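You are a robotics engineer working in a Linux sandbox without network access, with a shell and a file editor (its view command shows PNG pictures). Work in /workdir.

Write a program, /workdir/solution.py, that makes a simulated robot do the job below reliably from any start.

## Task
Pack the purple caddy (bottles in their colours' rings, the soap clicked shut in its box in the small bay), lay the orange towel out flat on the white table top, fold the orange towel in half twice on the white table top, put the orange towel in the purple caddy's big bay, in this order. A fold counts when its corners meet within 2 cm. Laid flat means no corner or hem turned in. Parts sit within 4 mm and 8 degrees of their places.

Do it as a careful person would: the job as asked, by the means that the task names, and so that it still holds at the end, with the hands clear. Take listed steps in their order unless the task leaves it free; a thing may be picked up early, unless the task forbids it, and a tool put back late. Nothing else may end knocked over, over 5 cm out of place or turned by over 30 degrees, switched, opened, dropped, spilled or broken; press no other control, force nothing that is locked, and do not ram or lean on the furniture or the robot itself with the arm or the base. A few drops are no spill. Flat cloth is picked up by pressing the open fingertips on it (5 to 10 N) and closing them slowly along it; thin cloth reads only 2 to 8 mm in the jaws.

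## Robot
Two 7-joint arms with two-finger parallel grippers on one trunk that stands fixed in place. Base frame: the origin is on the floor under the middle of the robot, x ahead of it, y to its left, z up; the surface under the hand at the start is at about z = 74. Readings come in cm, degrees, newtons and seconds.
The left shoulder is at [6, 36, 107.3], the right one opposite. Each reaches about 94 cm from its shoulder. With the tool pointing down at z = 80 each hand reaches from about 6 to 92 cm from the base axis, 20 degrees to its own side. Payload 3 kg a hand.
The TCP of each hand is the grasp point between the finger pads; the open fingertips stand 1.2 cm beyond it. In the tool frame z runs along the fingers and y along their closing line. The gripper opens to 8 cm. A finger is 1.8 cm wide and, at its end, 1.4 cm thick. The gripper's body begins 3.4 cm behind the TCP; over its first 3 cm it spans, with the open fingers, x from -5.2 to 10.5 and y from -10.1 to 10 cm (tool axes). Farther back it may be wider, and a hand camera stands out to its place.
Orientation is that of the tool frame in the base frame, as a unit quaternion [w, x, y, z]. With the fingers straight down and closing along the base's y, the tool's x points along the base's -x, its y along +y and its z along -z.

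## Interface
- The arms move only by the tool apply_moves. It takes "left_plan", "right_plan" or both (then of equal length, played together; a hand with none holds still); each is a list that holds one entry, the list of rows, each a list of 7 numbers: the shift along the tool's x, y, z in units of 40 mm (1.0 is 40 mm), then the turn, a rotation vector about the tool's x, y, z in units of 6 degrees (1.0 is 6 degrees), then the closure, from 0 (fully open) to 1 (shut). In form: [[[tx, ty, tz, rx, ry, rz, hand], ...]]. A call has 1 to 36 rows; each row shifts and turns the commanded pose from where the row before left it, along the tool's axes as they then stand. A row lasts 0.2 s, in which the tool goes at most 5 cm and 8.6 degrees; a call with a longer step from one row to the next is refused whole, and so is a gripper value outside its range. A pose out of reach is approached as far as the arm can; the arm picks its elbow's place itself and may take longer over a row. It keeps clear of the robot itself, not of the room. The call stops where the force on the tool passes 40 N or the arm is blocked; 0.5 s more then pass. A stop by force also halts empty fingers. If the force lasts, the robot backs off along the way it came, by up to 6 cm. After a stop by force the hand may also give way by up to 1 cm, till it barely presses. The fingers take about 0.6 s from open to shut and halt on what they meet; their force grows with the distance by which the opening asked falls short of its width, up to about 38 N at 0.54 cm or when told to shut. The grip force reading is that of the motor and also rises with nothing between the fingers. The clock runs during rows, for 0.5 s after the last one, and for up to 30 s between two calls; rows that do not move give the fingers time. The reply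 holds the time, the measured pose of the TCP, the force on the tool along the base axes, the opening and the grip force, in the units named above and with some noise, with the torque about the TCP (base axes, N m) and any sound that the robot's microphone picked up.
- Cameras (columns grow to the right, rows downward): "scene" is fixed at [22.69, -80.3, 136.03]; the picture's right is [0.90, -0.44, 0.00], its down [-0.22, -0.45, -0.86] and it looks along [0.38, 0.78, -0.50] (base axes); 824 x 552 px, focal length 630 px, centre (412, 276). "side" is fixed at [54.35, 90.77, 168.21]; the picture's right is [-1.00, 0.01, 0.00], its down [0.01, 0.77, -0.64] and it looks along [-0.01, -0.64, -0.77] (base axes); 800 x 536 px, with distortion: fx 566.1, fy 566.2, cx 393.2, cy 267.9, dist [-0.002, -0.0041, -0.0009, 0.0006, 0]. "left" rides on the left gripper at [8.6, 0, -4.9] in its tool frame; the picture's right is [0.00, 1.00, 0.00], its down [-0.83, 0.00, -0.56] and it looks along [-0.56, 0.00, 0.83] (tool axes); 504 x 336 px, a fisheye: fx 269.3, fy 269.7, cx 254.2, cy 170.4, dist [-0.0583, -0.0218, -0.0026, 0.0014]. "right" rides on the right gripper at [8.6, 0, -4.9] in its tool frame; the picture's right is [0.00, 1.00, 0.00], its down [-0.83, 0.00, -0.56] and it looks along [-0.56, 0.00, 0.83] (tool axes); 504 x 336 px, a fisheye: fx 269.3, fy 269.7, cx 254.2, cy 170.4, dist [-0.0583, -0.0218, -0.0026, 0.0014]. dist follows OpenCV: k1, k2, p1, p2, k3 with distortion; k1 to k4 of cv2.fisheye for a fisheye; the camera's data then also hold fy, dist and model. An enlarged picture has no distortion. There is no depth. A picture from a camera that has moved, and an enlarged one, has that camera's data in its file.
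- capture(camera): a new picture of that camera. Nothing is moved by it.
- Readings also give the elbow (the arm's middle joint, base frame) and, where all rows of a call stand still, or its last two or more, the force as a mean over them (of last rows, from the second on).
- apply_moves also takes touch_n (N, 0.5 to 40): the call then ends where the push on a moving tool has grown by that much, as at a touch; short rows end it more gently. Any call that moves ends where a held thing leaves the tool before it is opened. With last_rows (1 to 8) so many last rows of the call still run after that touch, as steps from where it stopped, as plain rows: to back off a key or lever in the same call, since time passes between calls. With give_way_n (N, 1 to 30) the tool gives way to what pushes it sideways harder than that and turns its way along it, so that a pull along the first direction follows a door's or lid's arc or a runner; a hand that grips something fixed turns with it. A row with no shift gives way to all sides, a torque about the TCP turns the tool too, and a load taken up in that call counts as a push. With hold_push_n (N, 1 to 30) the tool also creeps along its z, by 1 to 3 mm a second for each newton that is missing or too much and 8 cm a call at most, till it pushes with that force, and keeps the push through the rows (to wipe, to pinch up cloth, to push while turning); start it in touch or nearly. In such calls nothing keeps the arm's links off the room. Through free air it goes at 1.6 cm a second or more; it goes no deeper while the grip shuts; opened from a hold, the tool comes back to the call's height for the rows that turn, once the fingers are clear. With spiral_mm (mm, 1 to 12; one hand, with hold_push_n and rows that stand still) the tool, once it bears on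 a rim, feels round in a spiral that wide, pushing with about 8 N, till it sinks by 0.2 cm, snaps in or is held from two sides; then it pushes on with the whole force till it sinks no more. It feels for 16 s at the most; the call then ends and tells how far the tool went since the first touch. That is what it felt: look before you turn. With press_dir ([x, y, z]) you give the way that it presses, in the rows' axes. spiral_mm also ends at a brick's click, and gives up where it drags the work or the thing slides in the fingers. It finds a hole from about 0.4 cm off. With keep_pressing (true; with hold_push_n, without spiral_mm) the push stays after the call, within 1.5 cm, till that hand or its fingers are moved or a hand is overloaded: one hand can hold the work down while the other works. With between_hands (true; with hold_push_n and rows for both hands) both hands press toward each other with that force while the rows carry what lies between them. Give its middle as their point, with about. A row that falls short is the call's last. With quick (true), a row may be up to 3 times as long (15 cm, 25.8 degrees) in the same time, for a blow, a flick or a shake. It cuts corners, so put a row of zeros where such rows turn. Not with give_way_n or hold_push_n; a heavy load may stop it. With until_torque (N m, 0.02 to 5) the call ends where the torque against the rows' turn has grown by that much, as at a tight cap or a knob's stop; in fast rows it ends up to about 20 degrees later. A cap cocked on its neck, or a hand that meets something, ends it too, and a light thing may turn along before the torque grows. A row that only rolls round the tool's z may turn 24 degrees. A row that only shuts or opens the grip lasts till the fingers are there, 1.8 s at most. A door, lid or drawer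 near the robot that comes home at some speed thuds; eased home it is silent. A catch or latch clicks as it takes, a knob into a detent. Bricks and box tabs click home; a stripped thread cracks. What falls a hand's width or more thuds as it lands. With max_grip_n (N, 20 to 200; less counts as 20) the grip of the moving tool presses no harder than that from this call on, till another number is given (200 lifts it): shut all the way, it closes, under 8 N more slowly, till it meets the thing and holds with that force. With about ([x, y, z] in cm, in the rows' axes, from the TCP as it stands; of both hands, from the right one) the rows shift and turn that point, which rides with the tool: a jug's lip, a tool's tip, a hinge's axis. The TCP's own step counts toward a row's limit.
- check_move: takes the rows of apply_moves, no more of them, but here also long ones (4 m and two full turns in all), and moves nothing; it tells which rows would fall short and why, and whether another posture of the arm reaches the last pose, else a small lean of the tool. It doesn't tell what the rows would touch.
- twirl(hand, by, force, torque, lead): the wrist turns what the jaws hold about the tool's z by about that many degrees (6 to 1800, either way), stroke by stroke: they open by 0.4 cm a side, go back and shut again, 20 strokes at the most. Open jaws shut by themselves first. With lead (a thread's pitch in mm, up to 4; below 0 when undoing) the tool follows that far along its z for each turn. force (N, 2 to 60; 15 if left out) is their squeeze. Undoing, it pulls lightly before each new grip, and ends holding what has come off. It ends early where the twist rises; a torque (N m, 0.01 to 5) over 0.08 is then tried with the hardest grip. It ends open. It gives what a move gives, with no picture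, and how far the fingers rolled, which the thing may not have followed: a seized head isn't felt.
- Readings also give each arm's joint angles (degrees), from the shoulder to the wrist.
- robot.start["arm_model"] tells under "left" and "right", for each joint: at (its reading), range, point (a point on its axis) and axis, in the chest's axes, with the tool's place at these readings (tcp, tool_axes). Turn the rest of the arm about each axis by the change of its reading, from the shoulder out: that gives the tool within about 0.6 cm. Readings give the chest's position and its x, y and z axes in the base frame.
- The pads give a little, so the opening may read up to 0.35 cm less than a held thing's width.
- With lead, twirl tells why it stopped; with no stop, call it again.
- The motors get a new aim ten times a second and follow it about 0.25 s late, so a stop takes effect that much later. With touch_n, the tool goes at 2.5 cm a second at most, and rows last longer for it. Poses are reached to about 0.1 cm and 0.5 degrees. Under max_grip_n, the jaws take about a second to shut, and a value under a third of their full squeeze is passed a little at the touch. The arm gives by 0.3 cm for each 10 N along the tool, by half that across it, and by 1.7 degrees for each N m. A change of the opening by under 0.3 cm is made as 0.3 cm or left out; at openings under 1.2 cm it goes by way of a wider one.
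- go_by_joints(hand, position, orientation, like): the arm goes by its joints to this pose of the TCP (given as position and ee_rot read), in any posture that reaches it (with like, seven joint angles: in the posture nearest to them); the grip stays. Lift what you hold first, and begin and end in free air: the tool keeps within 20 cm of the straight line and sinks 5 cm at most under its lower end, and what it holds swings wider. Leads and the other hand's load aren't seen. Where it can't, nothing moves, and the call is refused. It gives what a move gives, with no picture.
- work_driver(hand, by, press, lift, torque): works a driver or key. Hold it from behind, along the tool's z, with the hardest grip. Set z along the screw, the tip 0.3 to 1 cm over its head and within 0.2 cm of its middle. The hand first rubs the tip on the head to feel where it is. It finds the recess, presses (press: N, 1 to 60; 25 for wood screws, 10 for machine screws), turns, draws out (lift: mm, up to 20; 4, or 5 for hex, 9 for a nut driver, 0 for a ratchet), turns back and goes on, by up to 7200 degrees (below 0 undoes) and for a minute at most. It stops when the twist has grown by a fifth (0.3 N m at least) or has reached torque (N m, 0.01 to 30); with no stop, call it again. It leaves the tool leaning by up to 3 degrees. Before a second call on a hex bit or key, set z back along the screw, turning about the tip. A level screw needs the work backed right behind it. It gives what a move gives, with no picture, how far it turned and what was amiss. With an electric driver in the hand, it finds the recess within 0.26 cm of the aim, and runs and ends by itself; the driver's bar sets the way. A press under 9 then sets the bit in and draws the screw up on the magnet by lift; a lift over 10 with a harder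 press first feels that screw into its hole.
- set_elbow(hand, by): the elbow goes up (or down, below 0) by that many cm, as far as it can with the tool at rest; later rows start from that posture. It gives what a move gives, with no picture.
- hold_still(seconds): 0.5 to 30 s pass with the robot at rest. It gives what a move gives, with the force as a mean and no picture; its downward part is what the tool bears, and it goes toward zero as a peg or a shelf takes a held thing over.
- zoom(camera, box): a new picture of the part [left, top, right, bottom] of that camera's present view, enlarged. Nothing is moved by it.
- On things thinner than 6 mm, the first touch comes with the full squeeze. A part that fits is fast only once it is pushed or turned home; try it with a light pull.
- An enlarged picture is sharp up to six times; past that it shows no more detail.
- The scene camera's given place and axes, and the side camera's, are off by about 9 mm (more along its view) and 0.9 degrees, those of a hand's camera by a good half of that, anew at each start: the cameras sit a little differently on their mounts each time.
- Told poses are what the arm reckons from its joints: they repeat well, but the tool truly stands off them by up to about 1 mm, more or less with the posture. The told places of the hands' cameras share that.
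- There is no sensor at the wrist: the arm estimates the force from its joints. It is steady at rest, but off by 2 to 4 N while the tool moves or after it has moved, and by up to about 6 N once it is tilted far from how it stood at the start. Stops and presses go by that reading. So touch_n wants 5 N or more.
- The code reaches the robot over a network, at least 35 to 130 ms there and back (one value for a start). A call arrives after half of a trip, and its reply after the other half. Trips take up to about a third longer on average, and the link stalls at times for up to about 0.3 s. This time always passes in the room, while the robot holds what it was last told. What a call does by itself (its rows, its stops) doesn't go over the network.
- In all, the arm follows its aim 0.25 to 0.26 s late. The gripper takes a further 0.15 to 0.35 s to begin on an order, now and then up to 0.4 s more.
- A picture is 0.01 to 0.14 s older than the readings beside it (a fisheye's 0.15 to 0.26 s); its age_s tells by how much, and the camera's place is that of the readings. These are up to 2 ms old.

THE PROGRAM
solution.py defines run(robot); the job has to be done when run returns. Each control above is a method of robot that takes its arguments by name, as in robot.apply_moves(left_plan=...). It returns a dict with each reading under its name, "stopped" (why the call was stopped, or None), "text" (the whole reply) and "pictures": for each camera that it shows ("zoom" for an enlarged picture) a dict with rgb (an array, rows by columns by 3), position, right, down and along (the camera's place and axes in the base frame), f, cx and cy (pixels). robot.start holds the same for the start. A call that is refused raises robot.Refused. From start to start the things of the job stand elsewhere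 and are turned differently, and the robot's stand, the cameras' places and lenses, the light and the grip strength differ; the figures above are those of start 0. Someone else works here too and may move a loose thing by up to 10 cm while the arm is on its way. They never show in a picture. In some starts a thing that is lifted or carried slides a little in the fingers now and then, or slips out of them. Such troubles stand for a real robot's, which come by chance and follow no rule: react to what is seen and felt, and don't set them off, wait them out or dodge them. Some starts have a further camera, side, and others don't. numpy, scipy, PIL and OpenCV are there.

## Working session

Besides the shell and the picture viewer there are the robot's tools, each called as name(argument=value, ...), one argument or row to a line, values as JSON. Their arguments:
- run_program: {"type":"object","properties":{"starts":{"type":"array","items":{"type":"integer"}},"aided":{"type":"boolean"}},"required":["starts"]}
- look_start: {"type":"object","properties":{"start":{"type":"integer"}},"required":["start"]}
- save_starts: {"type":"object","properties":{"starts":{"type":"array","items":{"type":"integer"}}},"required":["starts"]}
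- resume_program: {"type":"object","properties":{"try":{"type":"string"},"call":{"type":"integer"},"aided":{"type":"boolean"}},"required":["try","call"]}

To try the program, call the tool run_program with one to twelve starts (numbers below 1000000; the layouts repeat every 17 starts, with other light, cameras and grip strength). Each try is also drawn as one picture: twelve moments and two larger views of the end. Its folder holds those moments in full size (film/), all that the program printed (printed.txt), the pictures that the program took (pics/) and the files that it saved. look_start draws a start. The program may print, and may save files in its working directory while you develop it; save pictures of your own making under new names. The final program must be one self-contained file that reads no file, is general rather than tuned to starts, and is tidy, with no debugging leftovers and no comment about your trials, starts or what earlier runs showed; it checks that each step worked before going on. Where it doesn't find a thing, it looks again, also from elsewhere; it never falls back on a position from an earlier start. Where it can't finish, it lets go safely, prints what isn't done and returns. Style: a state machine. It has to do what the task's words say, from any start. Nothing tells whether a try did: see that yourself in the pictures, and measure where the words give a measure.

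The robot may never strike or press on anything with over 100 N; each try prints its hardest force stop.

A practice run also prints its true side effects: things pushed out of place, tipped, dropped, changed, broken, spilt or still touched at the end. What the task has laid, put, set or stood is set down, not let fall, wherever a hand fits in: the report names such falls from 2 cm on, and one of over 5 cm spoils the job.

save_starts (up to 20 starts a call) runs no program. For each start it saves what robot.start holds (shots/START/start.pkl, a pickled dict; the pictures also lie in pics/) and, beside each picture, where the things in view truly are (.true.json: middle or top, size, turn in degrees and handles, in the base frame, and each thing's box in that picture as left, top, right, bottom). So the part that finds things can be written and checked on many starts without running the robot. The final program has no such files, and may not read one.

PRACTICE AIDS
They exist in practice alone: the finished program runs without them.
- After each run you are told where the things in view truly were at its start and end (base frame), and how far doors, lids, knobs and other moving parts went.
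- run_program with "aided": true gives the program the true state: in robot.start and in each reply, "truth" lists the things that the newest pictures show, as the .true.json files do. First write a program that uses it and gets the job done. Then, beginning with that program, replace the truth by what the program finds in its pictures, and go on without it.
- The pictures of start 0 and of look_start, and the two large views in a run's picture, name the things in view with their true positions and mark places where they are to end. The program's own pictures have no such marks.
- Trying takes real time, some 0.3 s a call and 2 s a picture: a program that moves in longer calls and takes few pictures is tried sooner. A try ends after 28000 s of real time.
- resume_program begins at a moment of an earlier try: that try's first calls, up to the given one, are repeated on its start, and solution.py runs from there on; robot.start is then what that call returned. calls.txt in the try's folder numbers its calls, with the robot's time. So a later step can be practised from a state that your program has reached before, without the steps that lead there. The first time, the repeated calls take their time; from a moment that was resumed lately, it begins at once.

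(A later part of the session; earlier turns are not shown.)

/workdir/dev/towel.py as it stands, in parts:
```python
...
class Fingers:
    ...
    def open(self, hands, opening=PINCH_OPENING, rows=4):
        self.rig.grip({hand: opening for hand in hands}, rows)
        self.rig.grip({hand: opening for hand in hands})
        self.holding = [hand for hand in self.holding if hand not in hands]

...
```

run_program(
  starts=[100,106,107,108,109,110,111,112,113,114,115,116],
  aided=true,
)

```text
start 100: the program ran to its end; ended at 1225 s after 598 calls; force stops 0; side effects: none; picture: runs/126_start100/film.png
truly, at the start (base frame, cm): soap box middle [51.3, 28.7, 75.8], turned -12.0 degrees; soap bar middle [67.0, 23.4, 75.7], turned 162.0 degrees; shampoo bottle middle [27.6, 28.4, 79.5], turned 68.0 degrees; rinse bottle middle [29.6, 18.4, 79.5], turned -133.0 degrees; soap box lid middle [57.6, 16.2, 75.3], turned -97.0 degrees; orange towel middle [46.7, -7.3, 76.3], its own corners [[46.5, 5.0, 75.7], [47.6, -6.4, 74.3], [49.7, -22.5, 75.0], [46.2, 2.1, 77.8]], 25% lying open; white table top top [58.5, -7.5, 74.0], turned -90.0 degrees; purple caddy's big bay top [51.4, -40.0, 74.5], turned -90.0 degrees; floor fan vanes middle [58.8, 61.8, 99.0], turned to 0.0 degrees (shut 0.0, open 180.0); bath caddy middle [48.0, -40.0, 76.9], turned -90.0 degrees
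truly, at the end (base frame, cm): soap box middle [31.8, -33.5, 76.3], turned 90.0 degrees; soap bar middle [31.8, -33.7, 77.4], turned -90.0 degrees; shampoo bottle middle [31.7, -41.8, 80.0], turned 83.0 degrees; rinse bottle middle [31.6, -48.1, 80.0], turned -143.0 degrees; soap box lid middle [31.8, -33.5, 78.9], turned 90.0 degrees; orange towel middle [51.2, -41.0, 75.8], its own corners [[60.3, -45.5, 78.1], [62.1, -44.7, 75.9], [61.8, -46.0, 75.3], [63.6, -44.7, 74.8]], 27% lying open; white table top top [58.5, -7.5, 74.0], turned -90.0 degrees; purple caddy's big bay top [51.4, -40.0, 74.5], turned -90.0 degrees; floor fan vanes middle [58.8, 61.8, 99.0], turned to 0.0 degrees (shut 0.0, open 180.0); bath caddy middle [48.0, -40.0, 76.9], turned -90.0 degrees
truly, parts that move: floor fan vanes turns from 0 (shut) to 180 (open) degrees: 0 at the start, 0 to 0 on the way, 0 at the end
PACK_BOTTLE: the right hand did not get to [ 29.3 -44.1  92. ]: stopped in row 4 (right hand): the held thing left the tool; the commanded pose is now the measured one
The job is done.

start 106: the program ran to its end; ended at 890 s after 438 calls; force stops 0; side effects: none; picture: runs/126_start106/film.png
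truly, at the start (base frame, cm): soap box middle [52.9, 30.5, 75.8], turned -3.0 degrees; soap bar middle [49.6, 18.1, 75.7], turned 48.0 degrees; shampoo bottle middle [42.7, 28.8, 79.5], turned -7.0 degrees; rinse bottle middle [40.2, 13.9, 79.5], turned -143.0 degrees; soap box lid middle [69.7, 23.2, 75.3], turned 7.0 degrees; orange towel middle [60.4, -3.1, 76.7], its own corners [[58.3, 9.2, 74.8], [62.1, -1.6, 74.3], [66.6, -15.4, 74.4], [55.4, -2.2, 74.3]], 22% lying open; white table top top [68.5, -7.5, 74.0], turned -90.0 degrees; purple caddy's big bay top [61.4, -40.0, 74.5], turned -90.0 degrees; bath caddy middle [58.0, -40.0, 76.9], turned -90.0 degrees
truly, at the end (base frame, cm): soap box middle [41.6, -33.9, 76.3], turned 91.0 degrees; soap bar middle [41.6, -34.1, 77.4], turned -90.0 degrees; shampoo bottle middle [41.7, -41.9, 80.0], turned -57.0 degrees; rinse bottle middle [41.6, -48.0, 80.0], turned 148.0 degrees; soap box lid middle [41.6, -33.9, 78.9], turned 90.0 degrees; orange towel middle [61.6, -40.4, 75.9], its own corners [[71.6, -45.4, 77.0], [71.4, -45.6, 75.4], [70.9, -46.3, 75.0], [70.3, -45.9, 74.8]], 25% lying open; white table top top [68.5, -7.5, 74.0], turned -90.0 degrees; purple caddy's big bay top [61.4, -40.0, 74.5], turned -90.0 degrees; bath caddy middle [58.0, -40.0, 76.9], turned -90.0 degrees; floor fan vanes middle [68.8, 61.9, 99.0], turned to 0.0 degrees (shut 0.0, open 180.0)
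truly, parts that move: floor fan vanes turns from 0 (shut) to 180 (open) degrees: 0 at the start, 0 to 0 on the way, 0 at the end
PACK_BOTTLE: the right hand did not get to [ 45.  -38.5  89.4]: stopped in row 4 (right hand): the held thing left the tool; the commanded pose is now the measured one
The job is done.

start 107: the program ran to its end; ended at 1063 s after 500 calls; force stops 0; side effects: none; picture: runs/126_start107/film.png
truly, at the start (base frame, cm): soap box middle [69.3, 21.7, 75.8], turned 90.0 degrees; soap bar middle [61.0, 14.1, 75.7], turned -91.0 degrees; shampoo bottle middle [41.7, 6.3, 79.5], turned -10.0 degrees; rinse bottle middle [38.8, 29.8, 79.5], turned -16.0 degrees; soap box lid middle [51.7, 22.7, 75.3], turned 36.0 degrees; orange towel middle [60.8, -7.5, 76.6], its own corners [[51.1, 0.4, 75.5], [61.6, -6.0, 74.3], [72.3, -17.5, 74.3], [54.9, -2.4, 78.8]], 21% lying open; white table top top [68.5, -7.5, 74.0], turned -90.0 degrees; purple caddy's big bay top [61.4, -40.0, 74.5], turned -90.0 degrees; bath caddy middle [58.0, -40.0, 76.9], turned -90.0 degrees; floor fan vanes middle [68.8, 61.9, 99.0], turned to 0.0 degrees (shut 0.0, open 180.0)
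truly, at the end (base frame, cm): soap box middle [69.3, 21.7, 75.8], turned 90.0 degrees; soap bar middle [69.4, 21.7, 76.9], turned -90.0 degrees; shampoo bottle middle [41.4, -41.9, 80.0], turned -59.0 degrees; rinse bottle middle [41.6, -48.2, 80.0], turned -144.0 degrees; soap box lid middle [51.7, 22.7, 75.3], turned 36.0 degrees; orange towel middle [60.8, -7.5, 76.6], its own corners [[51.1, 0.4, 75.5], [61.6, -6.0, 74.3], [72.3, -17.5, 74.3], [54.9, -2.4, 78.8]], 21% lying open; white table top top [68.5, -7.5, 74.0], turned -90.0 degrees; purple caddy's big bay top [61.4, -40.0, 74.5], turned -90.0 degrees; floor fan vanes middle [68.8, 61.9, 99.0], turned to 0.0 degrees (shut 0.0, open 180.0)
truly, parts that move: floor fan vanes turns from 0 (shut) to 180 (open) degrees: 0 at the start, 0 to 0 on the way, 0 at the end
PACK_SOAP: the soap is not in its place
REVIEW_TABLE: the soap box is not to be seen on the table
REVIEW_TABLE: the soap box is not to be seen on the table
REVIEW_TABLE: the soap box is not to be seen on the table
REVIEW_TABLE: the soap box is not to be seen on the table
REVIEW_TABLE: the soap box is not to be seen on the table
REVIEW_TABLE: the soap box is not to be seen on the table
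REVIEW_TABLE: the soap box is not to be seen on the table
REVIEW_TABLE: the soap box is not to be seen on the table
REVIEW_TABLE: the soap box is not to be seen on the table
REVIEW_TABLE: the soap box is not to be seen on the table
REVIEW_TABLE: the soap box is not to be seen on the table
REVIEW_TABLE: the soap box is not to be seen on the table
REVIEW_TABLE: the soap box is not to be seen on the table
REVIEW_TABLE: the soap box is not to be seen on the table
Not done: packing the caddy, laying the towel flat, folding it twice, putting it in the big bay.

start 108: the program ran to its end; ended at 1261 s after 627 calls; force stops 0; side effects: none; picture: runs/126_start108/film.png
truly, at the start (base frame, cm): soap box middle [67.6, 23.7, 75.8], turned -76.0 degrees; soap bar middle [82.2, 33.5, 75.7], turned -1.0 degrees; shampoo bottle middle [75.3, 25.9, 79.5], turned 147.0 degrees; rinse bottle middle [52.7, 39.6, 79.5], turned -130.0 degrees; soap box lid middle [58.0, 23.7, 75.3], turned -180.0 degrees; orange towel middle [62.5, 0.9, 76.4], its own corners [[56.3, 12.2, 75.8], [63.2, 1.4, 74.3], [71.8, -10.8, 74.4], [57.4, 8.7, 78.6]], 24% lying open; white table top top [78.5, 2.5, 74.0], turned -90.0 degrees; purple caddy's big bay top [71.4, -30.0, 74.5], turned -90.0 degrees; bath caddy middle [68.0, -30.0, 76.9], turned -90.0 degrees
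truly, at the end (base frame, cm): soap box middle [51.8, -23.7, 76.3], turned -90.0 degrees; soap bar middle [51.8, -23.6, 77.4], turned -91.0 degrees; shampoo bottle middle [51.9, -31.7, 80.0], turned 130.0 degrees; rinse bottle middle [51.6, -38.0, 80.0], turned 151.0 degrees; soap box lid middle [51.8, -23.7, 78.9], turned 90.0 degrees; orange towel middle [71.7, -29.7, 76.1], its own corners [[82.4, -34.6, 76.8], [82.1, -35.1, 77.8], [79.3, -34.4, 75.9], [81.8, -35.2, 74.8]], 25% lying open; white table top top [78.5, 2.5, 74.0], turned -90.0 degrees; purple caddy's big bay top [71.5, -29.9, 74.5], turned -90.0 degrees; bath caddy middle [68.1, -29.9, 76.9], turned -90.0 degrees
truly, parts that move: floor fan vanes turns from 0 (shut) to 180 (open) degrees: 0 at the start, 0 to 0 on the way, 0 at the end
The job is done.

start 109: the program ran to its end; ended at 1247 s after 588 calls; force stops 0; side effects: none; picture: runs/126_start109/film.png
truly, at the start (base frame, cm): soap box middle [57.4, 41.7, 75.8], turned 176.0 degrees; soap bar middle [45.6, 30.6, 75.7], turned 112.0 degrees; shampoo bottle middle [78.8, 31.9, 79.5], turned 22.0 degrees; rinse bottle middle [48.1, 41.6, 79.5], turned -152.0 degrees; soap box lid middle [66.5, 29.2, 75.3], turned -180.0 degrees; orange towel middle [64.9, 7.5, 76.5], its own corners [[63.0, 19.5, 75.7], [66.1, 8.2, 74.4], [68.5, -7.4, 74.4], [56.9, 11.0, 74.9]], 23% lying open; white table top top [73.5, 7.5, 74.0], turned -90.0 degrees; purple caddy's big bay top [66.4, -25.0, 74.5], turned -90.0 degrees; bath caddy middle [63.0, -25.0, 76.9], turned -90.0 degrees
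truly, at the end (base frame, cm): soap box middle [46.5, -18.7, 76.3], turned 90.0 degrees; soap bar middle [46.5, -18.6, 77.4], turned 90.0 degrees; shampoo bottle middle [46.6, -27.0, 80.0], turned -32.0 degrees; rinse bottle middle [46.7, -33.1, 80.0], turned 142.0 degrees; soap box lid middle [46.6, -18.8, 79.0], turned 90.0 degrees; orange towel middle [66.0, -25.1, 75.9], its own corners [[77.4, -30.8, 75.7], [76.5, -31.8, 76.9], [76.4, -28.5, 74.8], [77.2, -29.6, 75.6]], 26% lying open; white table top top [73.5, 7.5, 74.0], turned -90.0 degrees; purple caddy's big bay top [66.4, -25.0, 74.5], turned -90.0 degrees; bath caddy middle [63.0, -25.0, 76.9], turned -90.0 degrees
truly, parts that move: floor fan vanes turns from 0 (shut) to 180 (open) degrees: 0 at the start, 0 to 0 on the way, 0 at the end
PACK_BOTTLE: the left hand did not get to [ 45.3 -31.4  97.8]: stopped in row 33 (left hand): the held thing left the tool; the commanded pose is now the measured one
The job is done.

start 110: the program ran to its end; ended at 1367 s after 648 calls; force stops 0; side effects: none; picture: runs/126_start110/film.png
truly, at the start (base frame, cm): soap box middle [47.4, 31.8, 75.8], turned -178.0 degrees; soap bar middle [65.4, 31.4, 75.7], turned 62.0 degrees; shampoo bottle middle [41.7, 23.7, 79.5], turned -35.0 degrees; rinse bottle middle [74.3, 21.0, 79.5], turned -52.0 degrees; soap box lid middle [59.6, 20.2, 75.3], turned 133.0 degrees; orange towel middle [57.5, -3.5, 76.6], its own corners [[57.6, 10.0, 74.8], [58.8, -2.9, 74.3], [61.7, -17.4, 74.5], [50.7, -0.8, 74.3]], 23% lying open; white table top top [73.5, -2.5, 74.0], turned -90.0 degrees; purple caddy's big bay top [66.4, -35.0, 74.5], turned -90.0 degrees; bath caddy middle [63.0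, -35.0, 76.9], turned -90.0 degrees
truly, at the end (base frame, cm): soap box middle [46.6, -28.9, 76.3], turned 90.0 degrees; soap bar middle [46.6, -28.9, 77.4], turned 90.0 degrees; shampoo bottle middle [46.7, -36.9, 80.0], turned -97.0 degrees; rinse bottle middle [46.5, -43.1, 80.0], turned -128.0 degrees; soap box lid middle [46.6, -28.9, 78.9], turned 90.0 degrees; orange towel middle [65.9, -35.6, 75.7], its own corners [[77.2, -40.9, 75.9], [76.8, -41.1, 76.5], [76.9, -40.6, 74.8], [77.8, -40.5, 75.4]], 26% lying open; white table top top [73.5, -2.5, 74.0], turned -90.0 degrees; purple caddy's big bay top [66.4, -35.0, 74.5], turned -90.0 degrees; bath caddy middle [63.0, -35.0, 76.9], turned -90.0 degrees
truly, parts that move: floor fan vanes turns from 0 (shut) to 180 (open) degrees: 0 at the start, 0 to 0 on the way, 0 at the end
SPREAD: the left hand has no hold of the towel
The job is done.

start 111: the program ran to its end; ended at 716 s after 364 calls; force stops 0; side effects: none; picture: runs/126_start111/film.png
truly, at the start (base frame, cm): soap box middle [54.0, 41.7, 75.8], turned 8.0 degrees; soap bar middle [71.9, 38.0, 75.7], turned -63.0 degrees; shampoo bottle middle [62.9, 40.0, 79.5], turned -51.0 degrees; rinse bottle middle [42.8, 39.5, 79.5], turned 130.0 degrees; soap box lid middle [52.5, 32.3, 75.3], turned -173.0 degrees; orange towel middle [63.8, 10.4, 76.4], its own corners [[56.8, 21.2, 75.2], [64.8, 10.8, 74.3], [73.7, -1.3, 74.3], [59.1, 17.3, 78.7]], 24% lying open; white table top top [68.5, 7.5, 74.0], turned -90.0 degrees; purple caddy's big bay top [61.4, -25.0, 74.5], turned -90.0 degrees; bath caddy middle [58.0, -25.0, 76.9], turned -90.0 degrees; floor fan vanes middle [68.8, 76.8, 99.0], turned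 to 0.0 degrees (shut 0.0, open 180.0)
truly, at the end (base frame, cm): soap box middle [41.9, -18.7, 76.3], turned -90.0 degrees; soap bar middle [41.9, -18.8, 77.4], turned -90.0 degrees; shampoo bottle middle [41.9, -26.6, 80.0], turned -118.0 degrees; rinse bottle middle [41.9, -32.9, 80.0], turned 70.0 degrees; soap box lid middle [41.9, -18.7, 78.9], turned 90.0 degrees; orange towel middle [60.8, -24.8, 75.9], its own corners [[70.8, -30.5, 76.0], [71.3, -31.2, 77.7], [69.4, -28.9, 76.3], [69.3, -30.3, 76.4]], 25% lying open; white table top top [68.5, 7.5, 74.0], turned -90.0 degrees; purple caddy's big bay top [61.6, -24.9, 74.5], turned -90.0 degrees; bath caddy middle [58.2, -24.9, 76.9], turned -90.0 degrees; floor fan vanes middle [68.8, 76.8, 99.0], turned to 0.0 degrees (shut 0.0, open 180.0)
truly, parts that move: floor fan vanes turns from 0 (shut) to 180 (open) degrees: 0 at the start, 0 to 0 on the way, 0 at the end
The job is done.

start 112: the program ran to its end; ended at 735 s after 370 calls; force stops 0; side effects: none; picture: runs/126_start112/film.png
truly, at the start (base frame, cm): soap box middle [36.3, 16.4, 75.8], turned 89.0 degrees; soap bar middle [48.9, 10.4, 75.7], turned -120.0 degrees; shampoo bottle middle [27.7, 19.6, 79.5], turned 165.0 degrees; rinse bottle middle [61.0, 9.2, 79.5], turned -73.0 degrees; soap box lid middle [33.1, 4.7, 75.3], turned -167.0 degrees; orange towel middle [50.8, -20.5, 76.6], its own corners [[43.9, -11.4, 74.8], [51.8, -19.5, 74.3], [60.9, -31.7, 74.3], [45.8, -13.0, 78.8]], 22% lying open; white table top top [58.5, -17.5, 74.0], turned -90.0 degrees; purple caddy's big bay top [51.4, -50.0, 74.5], turned -90.0 degrees; bath caddy middle [48.0, -50.0, 76.9], turned -90.0 degrees
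truly, at the end (base frame, cm): soap box middle [31.4, -44.0, 76.3], turned -90.0 degrees; soap bar middle [31.5, -44.0, 77.4], turned 91.0 degrees; shampoo bottle middle [31.3, -51.9, 80.0], turned 156.0 degrees; rinse bottle middle [31.2, -58.0, 80.0], turned -152.0 degrees; soap box lid middle [31.4, -44.0, 79.0], turned 90.0 degrees; orange towel middle [51.8, -49.8, 76.0], its own corners [[61.5, -56.4, 75.2], [60.9, -56.6, 76.7], [58.5, -54.7, 75.0], [61.5, -55.5, 74.8]], 25% lying open; white table top top [58.5, -17.5, 74.0], turned -90.0 degrees; purple caddy's big bay top [51.2, -50.0, 74.5], turned -90.0 degrees; floor fan vanes middle [58.8, 51.8, 99.0], turned to 0.0 degrees (shut 0.0, open 180.0); bath caddy middle [47.8, -50.0, 76.9], turned -90.0 degrees
truly, parts that move: floor fan vanes turns from 0 (shut) to 180 (open) degrees: 0 at the start, 0 to 0 on the way, 0 at the end
The job is done.

start 113: the program ran to its end; ended at 1070 s after 505 calls; force stops 0; side effects: none; picture: runs/126_start113/film.png
truly, at the start (base frame, cm): soap box middle [37.4, 25.1, 75.8], turned 1.0 degrees; soap bar middle [49.8, 21.3, 75.7], turned -28.0 degrees; shampoo bottle middle [45.6, 28.5, 79.5], turned -105.0 degrees; rinse bottle middle [39.9, 19.0, 79.5], turned -89.0 degrees; soap box lid middle [66.1, 21.1, 75.3], turned -50.0 degrees; orange towel middle [46.2, 0.0, 76.4], its own corners [[42.3, 12.4, 74.3], [47.2, 0.3, 74.3], [52.8, -13.3, 74.3], [42.7, 7.7, 77.7]], 24% lying open; white table top top [63.5, -2.5, 74.0], turned -90.0 degrees; purple caddy's big bay top [56.4, -35.0, 74.5], turned -90.0 degrees; bath caddy middle [53.0, -35.0, 76.9], turned -90.0 degrees; floor fan vanes middle [63.8, 66.8, 99.0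], turned to 0.0 degrees (shut 0.0, open 180.0)
truly, at the end (base frame, cm): soap box middle [36.6, -28.8, 76.3], turned 90.0 degrees; soap bar middle [36.5, -28.8, 77.4], turned 90.0 degrees; shampoo bottle middle [36.6, -36.8, 80.0], turned 43.0 degrees; rinse bottle middle [36.7, -43.0, 80.0], turned -164.0 degrees; soap box lid middle [36.6, -28.8, 78.9], turned 90.0 degrees; orange towel middle [55.5, -35.2, 75.8], its own corners [[67.1, -40.4, 75.7], [66.8, -40.8, 76.6], [66.1, -40.3, 74.8], [67.3, -39.9, 75.2]], 26% lying open; white table top top [63.5, -2.5, 74.0], turned -90.0 degrees; purple caddy's big bay top [56.4, -35.0, 74.5], turned -90.0 degrees; floor fan vanes middle [63.8, 66.8, 99.0], turned to 0.0 degrees (shut 0.0, open 180.0); bath caddy middle [53.0, -35.0, 76.9], turned -90.0 degrees
truly, parts that move: floor fan vanes turns from 0 (shut) to 180 (open) degrees: 0 at the start, 0 to 0 on the way, 0 at the end
SPREAD: the right hand has no hold of the towel
The job is done.

start 114: the program ran to its end; ended at 757 s after 368 calls; force stops 0; side effects: none; picture: runs/126_start114/film.png
truly, at the start (base frame, cm): soap box middle [55.0, 32.8, 75.8], turned -12.0 degrees; soap bar middle [74.1, 29.1, 75.7], turned -34.0 degrees; shampoo bottle middle [45.6, 34.3, 79.5], turned -95.0 degrees; rinse bottle middle [47.4, 22.0, 79.5], turned -108.0 degrees; soap box lid middle [59.0, 24.1, 75.3], turned -169.0 degrees; orange towel middle [59.9, -3.5, 76.6], its own corners [[59.6, 9.9, 75.1], [61.3, -3.0, 74.3], [64.9, -17.6, 74.3], [52.3, -1.7, 76.3]], 23% lying open; white table top top [73.5, -2.5, 74.0], turned -90.0 degrees; purple caddy's big bay top [66.4, -35.0, 74.5], turned -90.0 degrees; bath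 caddy middle [63.0, -35.0, 76.9], turned -90.0 degrees
truly, at the end (base frame, cm): soap box middle [46.5, -28.7, 76.3], turned -90.0 degrees; soap bar middle [46.6, -28.7, 77.4], turned -89.0 degrees; shampoo bottle middle [46.6, -36.8, 80.0], turned -137.0 degrees; rinse bottle middle [46.6, -43.1, 80.0], turned 179.0 degrees; soap box lid middle [46.5, -28.7, 79.0], turned 90.0 degrees; orange towel middle [65.9, -35.3, 75.6], its own corners [[77.1, -40.6, 75.9], [76.8, -41.2, 76.9], [76.6, -40.4, 74.8], [77.8, -40.3, 75.3]], 27% lying open; white table top top [73.5, -2.5, 74.0], turned -90.0 degrees; purple caddy's big bay top [66.4, -35.0, 74.5], turned -90.0 degrees; bath caddy middle [63.0, -35.0, 76.9], turned -90.0 degrees
truly, parts that move: floor fan vanes turns from 0 (shut) to 180 (open) degrees: 0 at the start, 0 to 0 on the way, 0 at the end
The job is done.

start 115: the program ran to its end; ended at 784 s after 383 calls; force stops 0; side effects: none; picture: runs/126_start115/film.png
truly, at the start (base frame, cm): soap box middle [60.3, 29.3, 75.8], turned 27.0 degrees; soap bar middle [72.9, 17.4, 75.7], turned -144.0 degrees; shampoo bottle middle [40.0, 30.7, 79.5], turned -102.0 degrees; rinse bottle middle [44.7, 22.3, 79.5], turned 45.0 degrees; soap box lid middle [54.5, 16.1, 75.3], turned 132.0 degrees; orange towel middle [58.6, -9.2, 76.5], its own corners [[49.3, -1.8, 74.8], [59.6, -7.9, 74.3], [71.0, -18.1, 74.3], [52.6, -3.4, 80.4]], 22% lying open; white table top top [68.5, -7.5, 74.0], turned -90.0 degrees; purple caddy's big bay top [61.4, -40.0, 74.5], turned -90.0 degrees; bath caddy middle [58.0, -40.0, 76.9], turned -90.0 degrees; floor fan vanes middle [68.8, 61.9, 99.0], turned to 0.0 degrees (shut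 0.0, open 180.0)
truly, at the end (base frame, cm): soap box middle [41.5, -33.9, 76.3], turned -89.0 degrees; soap bar middle [41.6, -33.9, 77.4], turned -89.0 degrees; shampoo bottle middle [41.7, -42.0, 80.0], turned 171.0 degrees; rinse bottle middle [41.6, -48.0, 80.0], turned -27.0 degrees; soap box lid middle [41.5, -33.9, 79.0], turned 91.0 degrees; orange towel middle [60.7, -40.5, 75.7], its own corners [[71.3, -45.7, 74.8], [72.4, -45.8, 75.1], [72.1, -45.5, 75.9], [72.1, -45.1, 76.4]], 26% lying open; white table top top [68.5, -7.5, 74.0], turned -90.0 degrees; purple caddy's big bay top [61.4, -40.0, 74.5], turned -90.0 degrees; floor fan vanes middle [68.8, 61.9, 99.0], turned to 0.0 degrees (shut 0.0, open 180.0); bath caddy middle [58.0, -40.0, 76.9], turned -90.0 degrees
truly, parts that move: floor fan vanes turns from 0 (shut) to 180 (open) degrees: 0 at the start, 0 to 0 on the way, 0 at the end
The job is done.

start 116: the program ran to its end; ended at 892 s after 461 calls; force stops 0; side effects: none; picture: runs/126_start116/film.png
truly, at the start (base frame, cm): soap box middle [44.3, 39.3, 75.8], turned 15.0 degrees; soap bar middle [66.6, 24.2, 75.7], turned 148.0 degrees; shampoo bottle middle [34.3, 39.0, 79.5], turned 176.0 degrees; rinse bottle middle [39.4, 26.3, 79.5], turned -3.0 degrees; soap box lid middle [55.6, 29.5, 75.3], turned 165.0 degrees; orange towel middle [60.9, 5.6, 76.5], its own corners [[53.9, 16.6, 75.0], [61.7, 6.2, 74.4], [70.8, -6.1, 74.3], [56.6, 12.6, 78.8]], 23% lying open; purple caddy's big bay top [56.4, -30.0, 74.5], turned -90.0 degrees; bath caddy middle [53.0, -30.0, 76.9], turned -90.0 degrees
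truly, at the end (base frame, cm): soap box middle [36.6, -23.9, 76.3], turned -90.0 degrees; soap bar middle [36.7, -23.9, 77.4], turned 89.0 degrees; shampoo bottle middle [36.5, -31.8, 80.0], turned 174.0 degrees; rinse bottle middle [36.5, -38.1, 80.0], turned -19.0 degrees; soap box lid middle [36.6, -23.9, 78.9], turned 90.0 degrees; orange towel middle [56.4, -30.7, 75.9], its own corners [[66.7, -36.1, 75.4], [66.7, -35.4, 76.5], [65.5, -36.1, 74.8], [66.3, -36.0, 75.0]], 25% lying open; white table top top [63.5, 2.5, 74.0], turned -90.0 degrees; purple caddy's big bay top [56.4, -30.0, 74.5], turned -90.0 degrees; floor fan vanes middle [63.8, 71.9, 99.0], turned to 0.0 degrees (shut 0.0, open 180.0); bath caddy middle [53.0, -30.0, 76.9], turned -90.0 degrees
truly, parts that move: floor fan vanes turns from 0 (shut) to 180 (open) degrees: 0 at the start, 0 to 0 on the way, 0 at the end
PACK_BOTTLE: the left hand did not get to [ 32.5 -34.2  89.4]: stopped in row 16 (left hand): the held thing left the tool; the commanded pose is now the measured one
The job is done.
```

```bash
cd /workdir; python3 f2.py 126; python3 fq.py 126 100 106 108 109 110 111 112 113 114 115 116; sed -n '/PACK_SOAP/,$p' runs/126_start107/log.txt | head -44 | cut -c1-220
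```

```text
fold 2: D from bottom, top corner; sight error; jaws; landing of (was top, was bottom); short; spread
126_start116 D 6.41 5.81  err 0.46 B w 0.87 0.83 lands 6.7 5.6 short 1.58 spread 1.5
126_start115 D 6.46 5.46  err 0.72 - w 1.67 0.78 lands 7.4 7.0 short 0.62 spread 1.4
126_start100 D 6.52 6.12  err 0.28 B w 0.9  0.85 lands 6.8 4.7 short 2.92 spread 2.4
126_start109 D 6.56 6.26  err 0.41 B w 1.69 0.86 lands 7.4 6.2 short 0.87 spread 1.4
126_start108 D 6.59 5.89  err 0.66 B w 0.88 0.84 lands 6.3 5.3 short 2.09 spread 2.0
126_start112 D 6.78 6.08  err 0.49 B w 0.84 0.84 lands 7.3 6.2 short 0.9 spread 1.1
126_start113 D 6.85 5.95  err 0.40 B w 0.94 0.9  lands 6.9 6.1 short 1.18 spread 1.3
126_start111 D 6.86 5.96  err 0.49 B w 0.92 0.89 lands 7.2 6.5 short 0.89 spread 0.9
126_start114 D 6.93 6.03  err 0.55 B w 0.85 0.82 lands 7.0 6.4 short 0.7 spread 0.9
126_start106 D 6.93 6.13  err 0.29 B w 0.87 0.87 lands 7.3 6.7 short 0.89 spread 1.2
126_start110 D 6.97 5.97  err 0.48 B w 0.84 0.84 lands 7.1 6.5 short 0.89 spread 1.0
stow: D from each layer (bottom up); sight error of top; jaws; final spread
126_start100 D [6.4 6.6 6.2 4. ] err 0.56 B w 1.54 was 2.7 1.34 spread 3.4 [[-1.8, -1.3], [-1.5, 0.0], [-3.3, -0.8]]
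126_start110 D [6.8 7.  6.8 6.1] err 0.33 B w 1.32 was 1.1 1.2  spread 1.2 [[0.9, 0.1], [0.3, -0.3], [-0.1, -0.5]]
126_start106 D [6.8 7.3 6.9 6.2] err 0.10 B w 1.4  was 1.4 1.18 spread 1.4 [[0.6, -0.4], [1.1, 0.3], [1.3, 0.5]]
126_start114 D [6.9 7.2 6.9 6.3] err 0.29 B w 1.38 was 0.9 1.25 spread 1.3 [[1.2, 0.1], [0.5, -0.2], [0.2, -0.8]]
126_start113 D [7.  7.1 6.7 5.8] err 0.36 B w 1.44 was 1.4 1.29 spread 1.3 [[1.2, 0.4], [1.0, -0.1], [0.7, -0.5]]
126_start108 D [7.  6.8 6.  4.7] err 0.62 B w 1.36 was 2.3 1.12 spread 3.1 [[2.5, -0.8], [3.1, -0.2], [2.8, -0.7]]
126_start116 D [7.1 7.  6.7 5.5] err 0.30 B w 1.38 was 1.6 1.27 spread 1.4 [[0.8, 0.1], [1.2, 0.0], [1.2, 0.7]]
126_start112 D [7.1 7.1 7.3 6.1] err 0.20 B w 1.29 was 1.2 1.12 spread 3.4 [[3.0, -0.8], [3.0, -1.7], [2.4, -1.9]]
126_start111 D [7.1 7.1 6.9 6.1] err 0.33 B w 1.24 was 1.0 1.11 spread 3.0 [[-0.1, -1.4], [1.4, -1.6], [1.9, -2.3]]
126_start109 D [7.2 7.4 7.2 6. ] err 0.33 B w 1.25 was 1.5 1.12 spread 3.3 [[0.8, -1.1], [1.0, -2.3], [0.1, -3.3]]
126_start115 D [7.7 7.4 7.1 6.6] err 0.25 - w 1.46 was 1.4 1.27 spread 1.1 [[1.1, -0.1], [0.8, 0.2], [0.8, 0.6]]
== 100
    FOLD jaws ['0.63', '1.26'] strip [13.41, 46.1, 13.8, 46.4] top-bottom L [ 0.  -0.4  1. ] 1.1 R [ 0.  -0.1  1.4] 1.4
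    FOLD jaws ['0.9'] packet [13.83, 23.08, 13.7, 21.38] 2.42 2.85 [[-0.1, -0.2, 0.6], [0.5, 0.1, 1.2], [0.2, 2.2, 1.8]]
    STOW jaws ['1.54']   [22.4, 15.38] 0.22 stowed 3.40 4.73 [[-1.8, -1.3, 0.5], [-1.5, 0.0, 1.1], [-3.3, -0.8, 3.3]]
== 106
    FOLD jaws ['0.62', '0.47'] strip [13.6, 45.8, 13.83, 45.42] top-bottom L [-0.8 -0.8  0.5] 1.2 R [-0.4 -0.5  0.7] 0.9
    FOLD jaws ['0.87'] packet [13.78, 22.81, 13.64, 23.2] 1.20 1.99 [[-0.3, -0.6, 0.6], [-0.2, -0.3, 1.3], [0.5, 0.3, 1.9]]
    STOW jaws ['1.4']   [22.2, 14.43] 0.23 stowed 1.39 2.60 [[0.6, -0.4, 0.2], [1.1, 0.3, 0.6], [1.3, 0.5, 2.2]]
== 108
    FOLD jaws ['1.3', '1.26'] strip [13.4, 45.81, 13.59, 45.59] top-bottom L [-0.2 -0.6  1. ] 1.2 R [-0.1  0.2  1.2] 1.2
    FOLD jaws ['0.88'] packet [13.59, 21.6, 14.2, 21.88] 2.00 2.90 [[-0.3, 0.2, 0.7], [0.1, 1.0, 1.3], [-0.1, 2.0, 2.1]]
    STOW jaws ['1.36']   [21.39, 15.88] 0.24 stowed 3.11 3.46 [[-2.5, 0.8, 1.1], [0.6, 0.6, 2.0], [0.3, 0.1, 3.0]]
== 109
    FOLD jaws ['1.12', '1.22'] strip [13.4, 45.86, 13.57, 45.81] top-bottom L [-0.4 -0.4  1.2] 1.3 R [-0.6 -0.2  1.2] 1.4
    FOLD jaws ['1.69'] packet [14.04, 23.21, 13.69, 23.13] 1.41 2.53 [[-0.7, -0.3, 0.5], [-1.0, -0.1, 1.1], [-1.0, 1.0, 2.1]]
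    STOW jaws ['1.25']   [20.2, 13.77] 0.25 stowed 3.30 3.91 [[0.8, -1.1, 0.8], [1.0, -2.3, 0.9], [0.1, -3.3, 2.1]]
== 110
    FOLD jaws ['0.6', '1.2'] strip [13.6, 45.41, 13.59, 45.18] top-bottom L [-0.1 -1.   1.6] 1.9 R [-0.3 -0.2  1. ] 1.1
    FOLD jaws ['0.84'] packet [14.21, 23.4, 14.0, 23.2] 1.03 1.99 [[-0.4, -0.2, 0.6], [-0.8, -0.1, 1.1], [-0.9, 0.5, 1.7]]
    STOW jaws ['1.32']   [19.6, 15.0] 0.24 stowed 1.17 1.77 [[0.9, 0.1, 0.6], [0.3, -0.3, 1.1], [-0.1, -0.5, 1.7]]
== 111
    FOLD jaws ['1.17', '1.27'] strip [13.42, 45.6, 13.61, 45.41] top-bottom L [-0.2 -0.8  1.3] 1.5 R [0.  0.  1.2] 1.2
    FOLD jaws ['0.92'] packet [14.21, 23.41, 14.0, 23.2] 0.95 2.30 [[-0.1, 0.0, 0.6], [-0.3, 0.2, 1.1], [-0.3, 0.9, 2.1]]
    STOW jaws ['1.24']   [20.4, 14.0] 0.25 stowed 2.98 3.30 [[-1.4, 1.6, 0.3], [-1.5, 0.2, 0.4], [0.5, -0.7, 1.7]]
== 112
    FOLD jaws ['0.53', '1.23'] strip [13.6, 45.39, 13.59, 45.4] top-bottom L [-0.2 -0.7  1.4] 1.6 R [ 0.1 -0.1  1.2] 1.2
    FOLD jaws ['0.84'] packet [14.25, 23.38, 13.73, 23.21] 1.10 2.44 [[-0.1, -0.1, 0.6], [-0.8, -0.3, 1.1], [-0.7, 0.8, 2.2]]
    STOW jaws ['1.29']   [20.2, 14.99] 0.24 stowed 3.45 3.50 [[-3.0, 0.8, 0.2], [0.0, -0.9, 0.4], [-0.6, -1.1, 1.9]]
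== 113
    FOLD jaws ['1.25', '1.36'] strip [13.44, 45.8, 13.6, 46.6] top-bottom L [-0.5 -1.   1.2] 1.6 R [ 0.2 -0.1  1.3] 1.3
    FOLD jaws ['0.94'] packet [14.2, 23.4, 14.0, 23.4] 1.25 2.40 [[0.0, -0.1, 0.7], [-0.5, 0.2, 1.2], [-0.6, 1.0, 2.1]]
    STOW jaws ['1.44']   [20.0, 15.19] 0.24 stowed 1.26 1.99 [[1.2, 0.4, 0.4], [1.0, -0.1, 0.9], [0.7, -0.5, 1.8]]
== 114
    FOLD jaws ['1.02', '1.12'] strip [13.43, 46.6, 13.43, 45.61] top-bottom L [-0.2 -0.8  1.2] 1.5 R [-0.1 -0.3  1.3] 1.3
    FOLD jaws ['0.85'] packet [14.0, 23.0, 14.01, 23.2] 0.85 2.41 [[-0.2, -0.3, 0.6], [-0.4, -0.1, 1.2], [-0.5, 0.5, 2.3]]
    STOW jaws ['1.38']   [19.95, 14.92] 0.24 stowed 1.35 2.26 [[1.2, 0.1, 0.5], [0.5, -0.2, 1.1], [0.2, -0.8, 2.1]]
== 115
    FOLD jaws ['0.52', '1.19'] strip [13.75, 45.6, 13.78, 45.23] top-bottom L [-1.  -1.   0.2] 1.4 R [-0.1  0.3  1.2] 1.2
    FOLD jaws ['1.67'] packet [13.6, 22.81, 13.8, 23.21] 1.39 2.29 [[-0.3, 0.2, 0.7], [-0.2, 0.5, 1.4], [0.9, 0.9, 1.9]]
    STOW jaws ['1.46']   [21.59, 15.18] 0.24 stowed 1.10 1.89 [[1.1, -0.1, 0.3], [0.8, 0.2, 1.1], [0.8, 0.6, 1.6]]
== 116
    FOLD jaws ['1.17', '1.27'] strip [13.58, 46.77, 13.62, 46.77] top-bottom L [-0.6 -0.6  1. ] 1.3 R [-0.1  0.1  1.5] 1.5
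    FOLD jaws ['0.87'] packet [13.8, 21.83, 14.07, 22.3] 1.50 2.42 [[-0.3, 0.1, 0.7], [-0.3, 0.4, 1.2], [0.0, 1.5, 1.9]]
    STOW jaws ['1.38']   [20.99, 14.96] 0.23 stowed 1.39 2.20 [[0.8, 0.1, 0.2], [1.2, 0.0, 0.6], [1.2, 0.7, 1.7]]
[ 115] STATE PACK_SOAP 158.8
[ 115] take soap left score 5.38 [60.92, 14.2, 77.25] -90.3 [0.0, 0.0] -> [69.28, 21.78, 78.45] -90.16 [0.0, 0.0]
[ 122]    follow soap whole 1.0 misfit 0.03 moved [0.1, 0.18, 0.0]
[ 122]    error soap before the grip [0.02, 0.28, 0.0] yaw -0.28 true tilt 0 at [61.0, 14.1, 75.7]
[ 124] gripped 178.1 l [61.02, 14.45, 77.34] F[-1.0, -0.6, -0.3] w3.56 J[-9, 41, 30, 114, -36, 34, -46]  None
[ 125]    carry 8 height 5.25
[ 128]    follow soap box whole 0.52 misfit 0.02 moved [0.09, 0.29, 0.0]
[ 128]    error soap box as target [0.07, 0.36, 0.0] yaw 0.0 true tilt 0 at [69.3, 21.7, 75.8]
[ 128]    carry 5 height 0.0
[ 132] lowered 188.3 l [69.44, 22.07, 78.81] F[-1.6, 0.2, -1.1] w3.56 J[-15, 46, 30, 102, -33, 41, -58]  stopped in row 16 (left hand): the force on the tool changed by as much as was asked; the 
[ 132]    stays high by 0.36
[ 136]    follow soap box whole 1.0 misfit 0.29 moved [0.18, -0.17, 0.0]
[ 136]    follow soap box whole 1.0 misfit 0.29 moved [0.18, -0.16, 0.0]
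[ 136]    shown soap [0.97]
[ 136]    placed soap [48] 0.21 [0.01, -0.89, 0.0] -0.79
[ 136] SETBACK Setback('the soap is not in its place') 192.5 l [69.37, 22.06, 85.99] F[-1.5, 1.3, -1.9] w4.65 J[-18, 38, 34, 103, -28, 47, -60] r [17.75, -69.9, 109.87] F[-0.5, -4.2, 1.2] w8.01 J[-46, -38, -22, 148, -14,
[ 136] STATE REVIEW_TABLE 192.5
[ 153]    refit caddy 4 0.07 [0.11, 0.02, 0.0]
[ 153]    shown soap box [0.0, 0.0, 0.0, 0.0]
[ 153]    refit soap box 4 0.2 [-0.09, -0.35, 0.0]
[ 153]    refit lid 4 0.04 [0.02, -0.0, 0.0]
[ 153]    shown soap [0.9, 0.87, 0.0, 0.88]
[ 153]    placed soap [48, 48, 48] 0.14 [-0.02, -0.31, 0.0] -0.74
[ 173]    free fit soap box [69.34, 21.64, 75.8] [-0.01, 0.32, 0.95] 0.16
[ 173] SETBACK Setback('the soap box is not to be seen on the table') 262.1 l [67.17, 17.31, 94.93] F[-3.3, -0.3, -0.8] w7.96 J[19, 23, -2, 105, 1, 52, -168] r [17.78, -69.94, 109.86] F[0.5, -3.4, 2.8] w8.01 J[-49, -37, 
[ 173] STATE REVIEW_TABLE 262.1
[ 190]    refit caddy 4 0.08 [0.07, 0.02, 0.0]
[ 190]    shown soap box [0.0, 0.0, 0.0, 0.0]
[ 190]    refit soap box 4 0.21 [-0.05, -0.31, 0.0]
[ 190]    refit lid 4 0.04 [-0.03, 0.01, 0.0]
[ 190]    shown soap [0.91, 0.88, 0.0, 0.87]
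[ 190]    placed soap [48, 48, 48] 0.14 [0.07, -0.26, 0.0] -0.15
[ 210]    free fit soap box [69.38, 21.79, 76.04] [0.04, 0.33, 0.94] 0.19
[ 210] SETBACK Setback('the soap box is not to be seen on the table') 317.8 l [67.07, 17.2, 94.9] F[-1.2, 0.5, -2.5] w7.96 J[-14, 28, 35, 105, -20, 54, -155] r [17.78, -70.0, 109.9] F[0.1, -3.7, 1.4] w8.01 J[-53, -37, -1
[ 210] STATE REVIEW_TABLE 317.8
[ 245]    refit caddy 4 0.08 [0.11, 0.05, 0.0]
[ 245]    shown soap box [0.0, 0.0, 0.0, 0.0]
[ 245]    refit soap box 4 0.23 [-0.07, -0.31, 0.0]
[ 245]    refit lid 4 0.03 [0.02, 0.02, 0.0]
[ 245]    shown soap [0.91, 0.87, 0.0, 0.89]
[ 245]    placed soap [48, 48, 48] 0.14 [0.08, -0.3, 0.0] 0.21
[ 266]    free fit soap box [69.38, 21.68, 75.88] [-0.02, 0.37, 0.93] 0.22
[ 266] SETBACK Setback('the soap box is not to be seen on the table') 384.7 l [67.2, 17.26, 94.99] F[-1.4, 0.1, -1.5] w7.96 J[18, 23, -1, 106, 0, 51, -167] r [17.83, -70.02, 109.95] F[-0.5, 0.0, 1.2] w8.01 J[-56, -36, -1
[ 266] STATE REVIEW_TABLE 384.7
```

```bash
cd /workdir; ls runs/126_start107/pics/*.png | sed -n 18,34p | xargs -n1 basename | tr '\n' ' '; grep -n "capture" runs/126_start107/calls.txt | sed -n 15,28p | tr '\n' ' '; for s in 109 111 112 110 114 115; do ls runs/126_start$s/pics/*_right.png | tail -1; done > /tmp/l.txt; python3 - <<'E'
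from PIL import Image
fs=open('/tmp/l.txt').read().split()
W=Image.new('RGB',(1500,900))
for k,f in enumerate(fs):
    im=Image.open(f); W.paste(im.crop((172,90,332,234)).resize((500,450),Image.LANCZOS),(500*(k%3),450*(k//3)))
W.save('/tmp/m.png')
E
```

```text
079_right.png 083_right.png 092_right.png 103_right.png 110_left.png 119_left.png 128_left.png 133_left.png 137_left.png 144_right.png 147_right.png 154_left.png 158_left.png 164_left.png 167_left.png 170_left.png 177_right.png 65:65 133.5 s capture 73:73 147.2 s capture 82:82 158.8 s capture 88:88 172.3 s capture 96:96 182.1 s capture 104:104 192.6 s capture 109:109 201.5 s capture 112:112 205.6 s capture 118:118 217.8 s capture 121:121 221.9 s capture 127:127 237.5 s capture 130:130 244.8 s capture 135:135 262.1 s capture 138:138 270.0 s capture 
```

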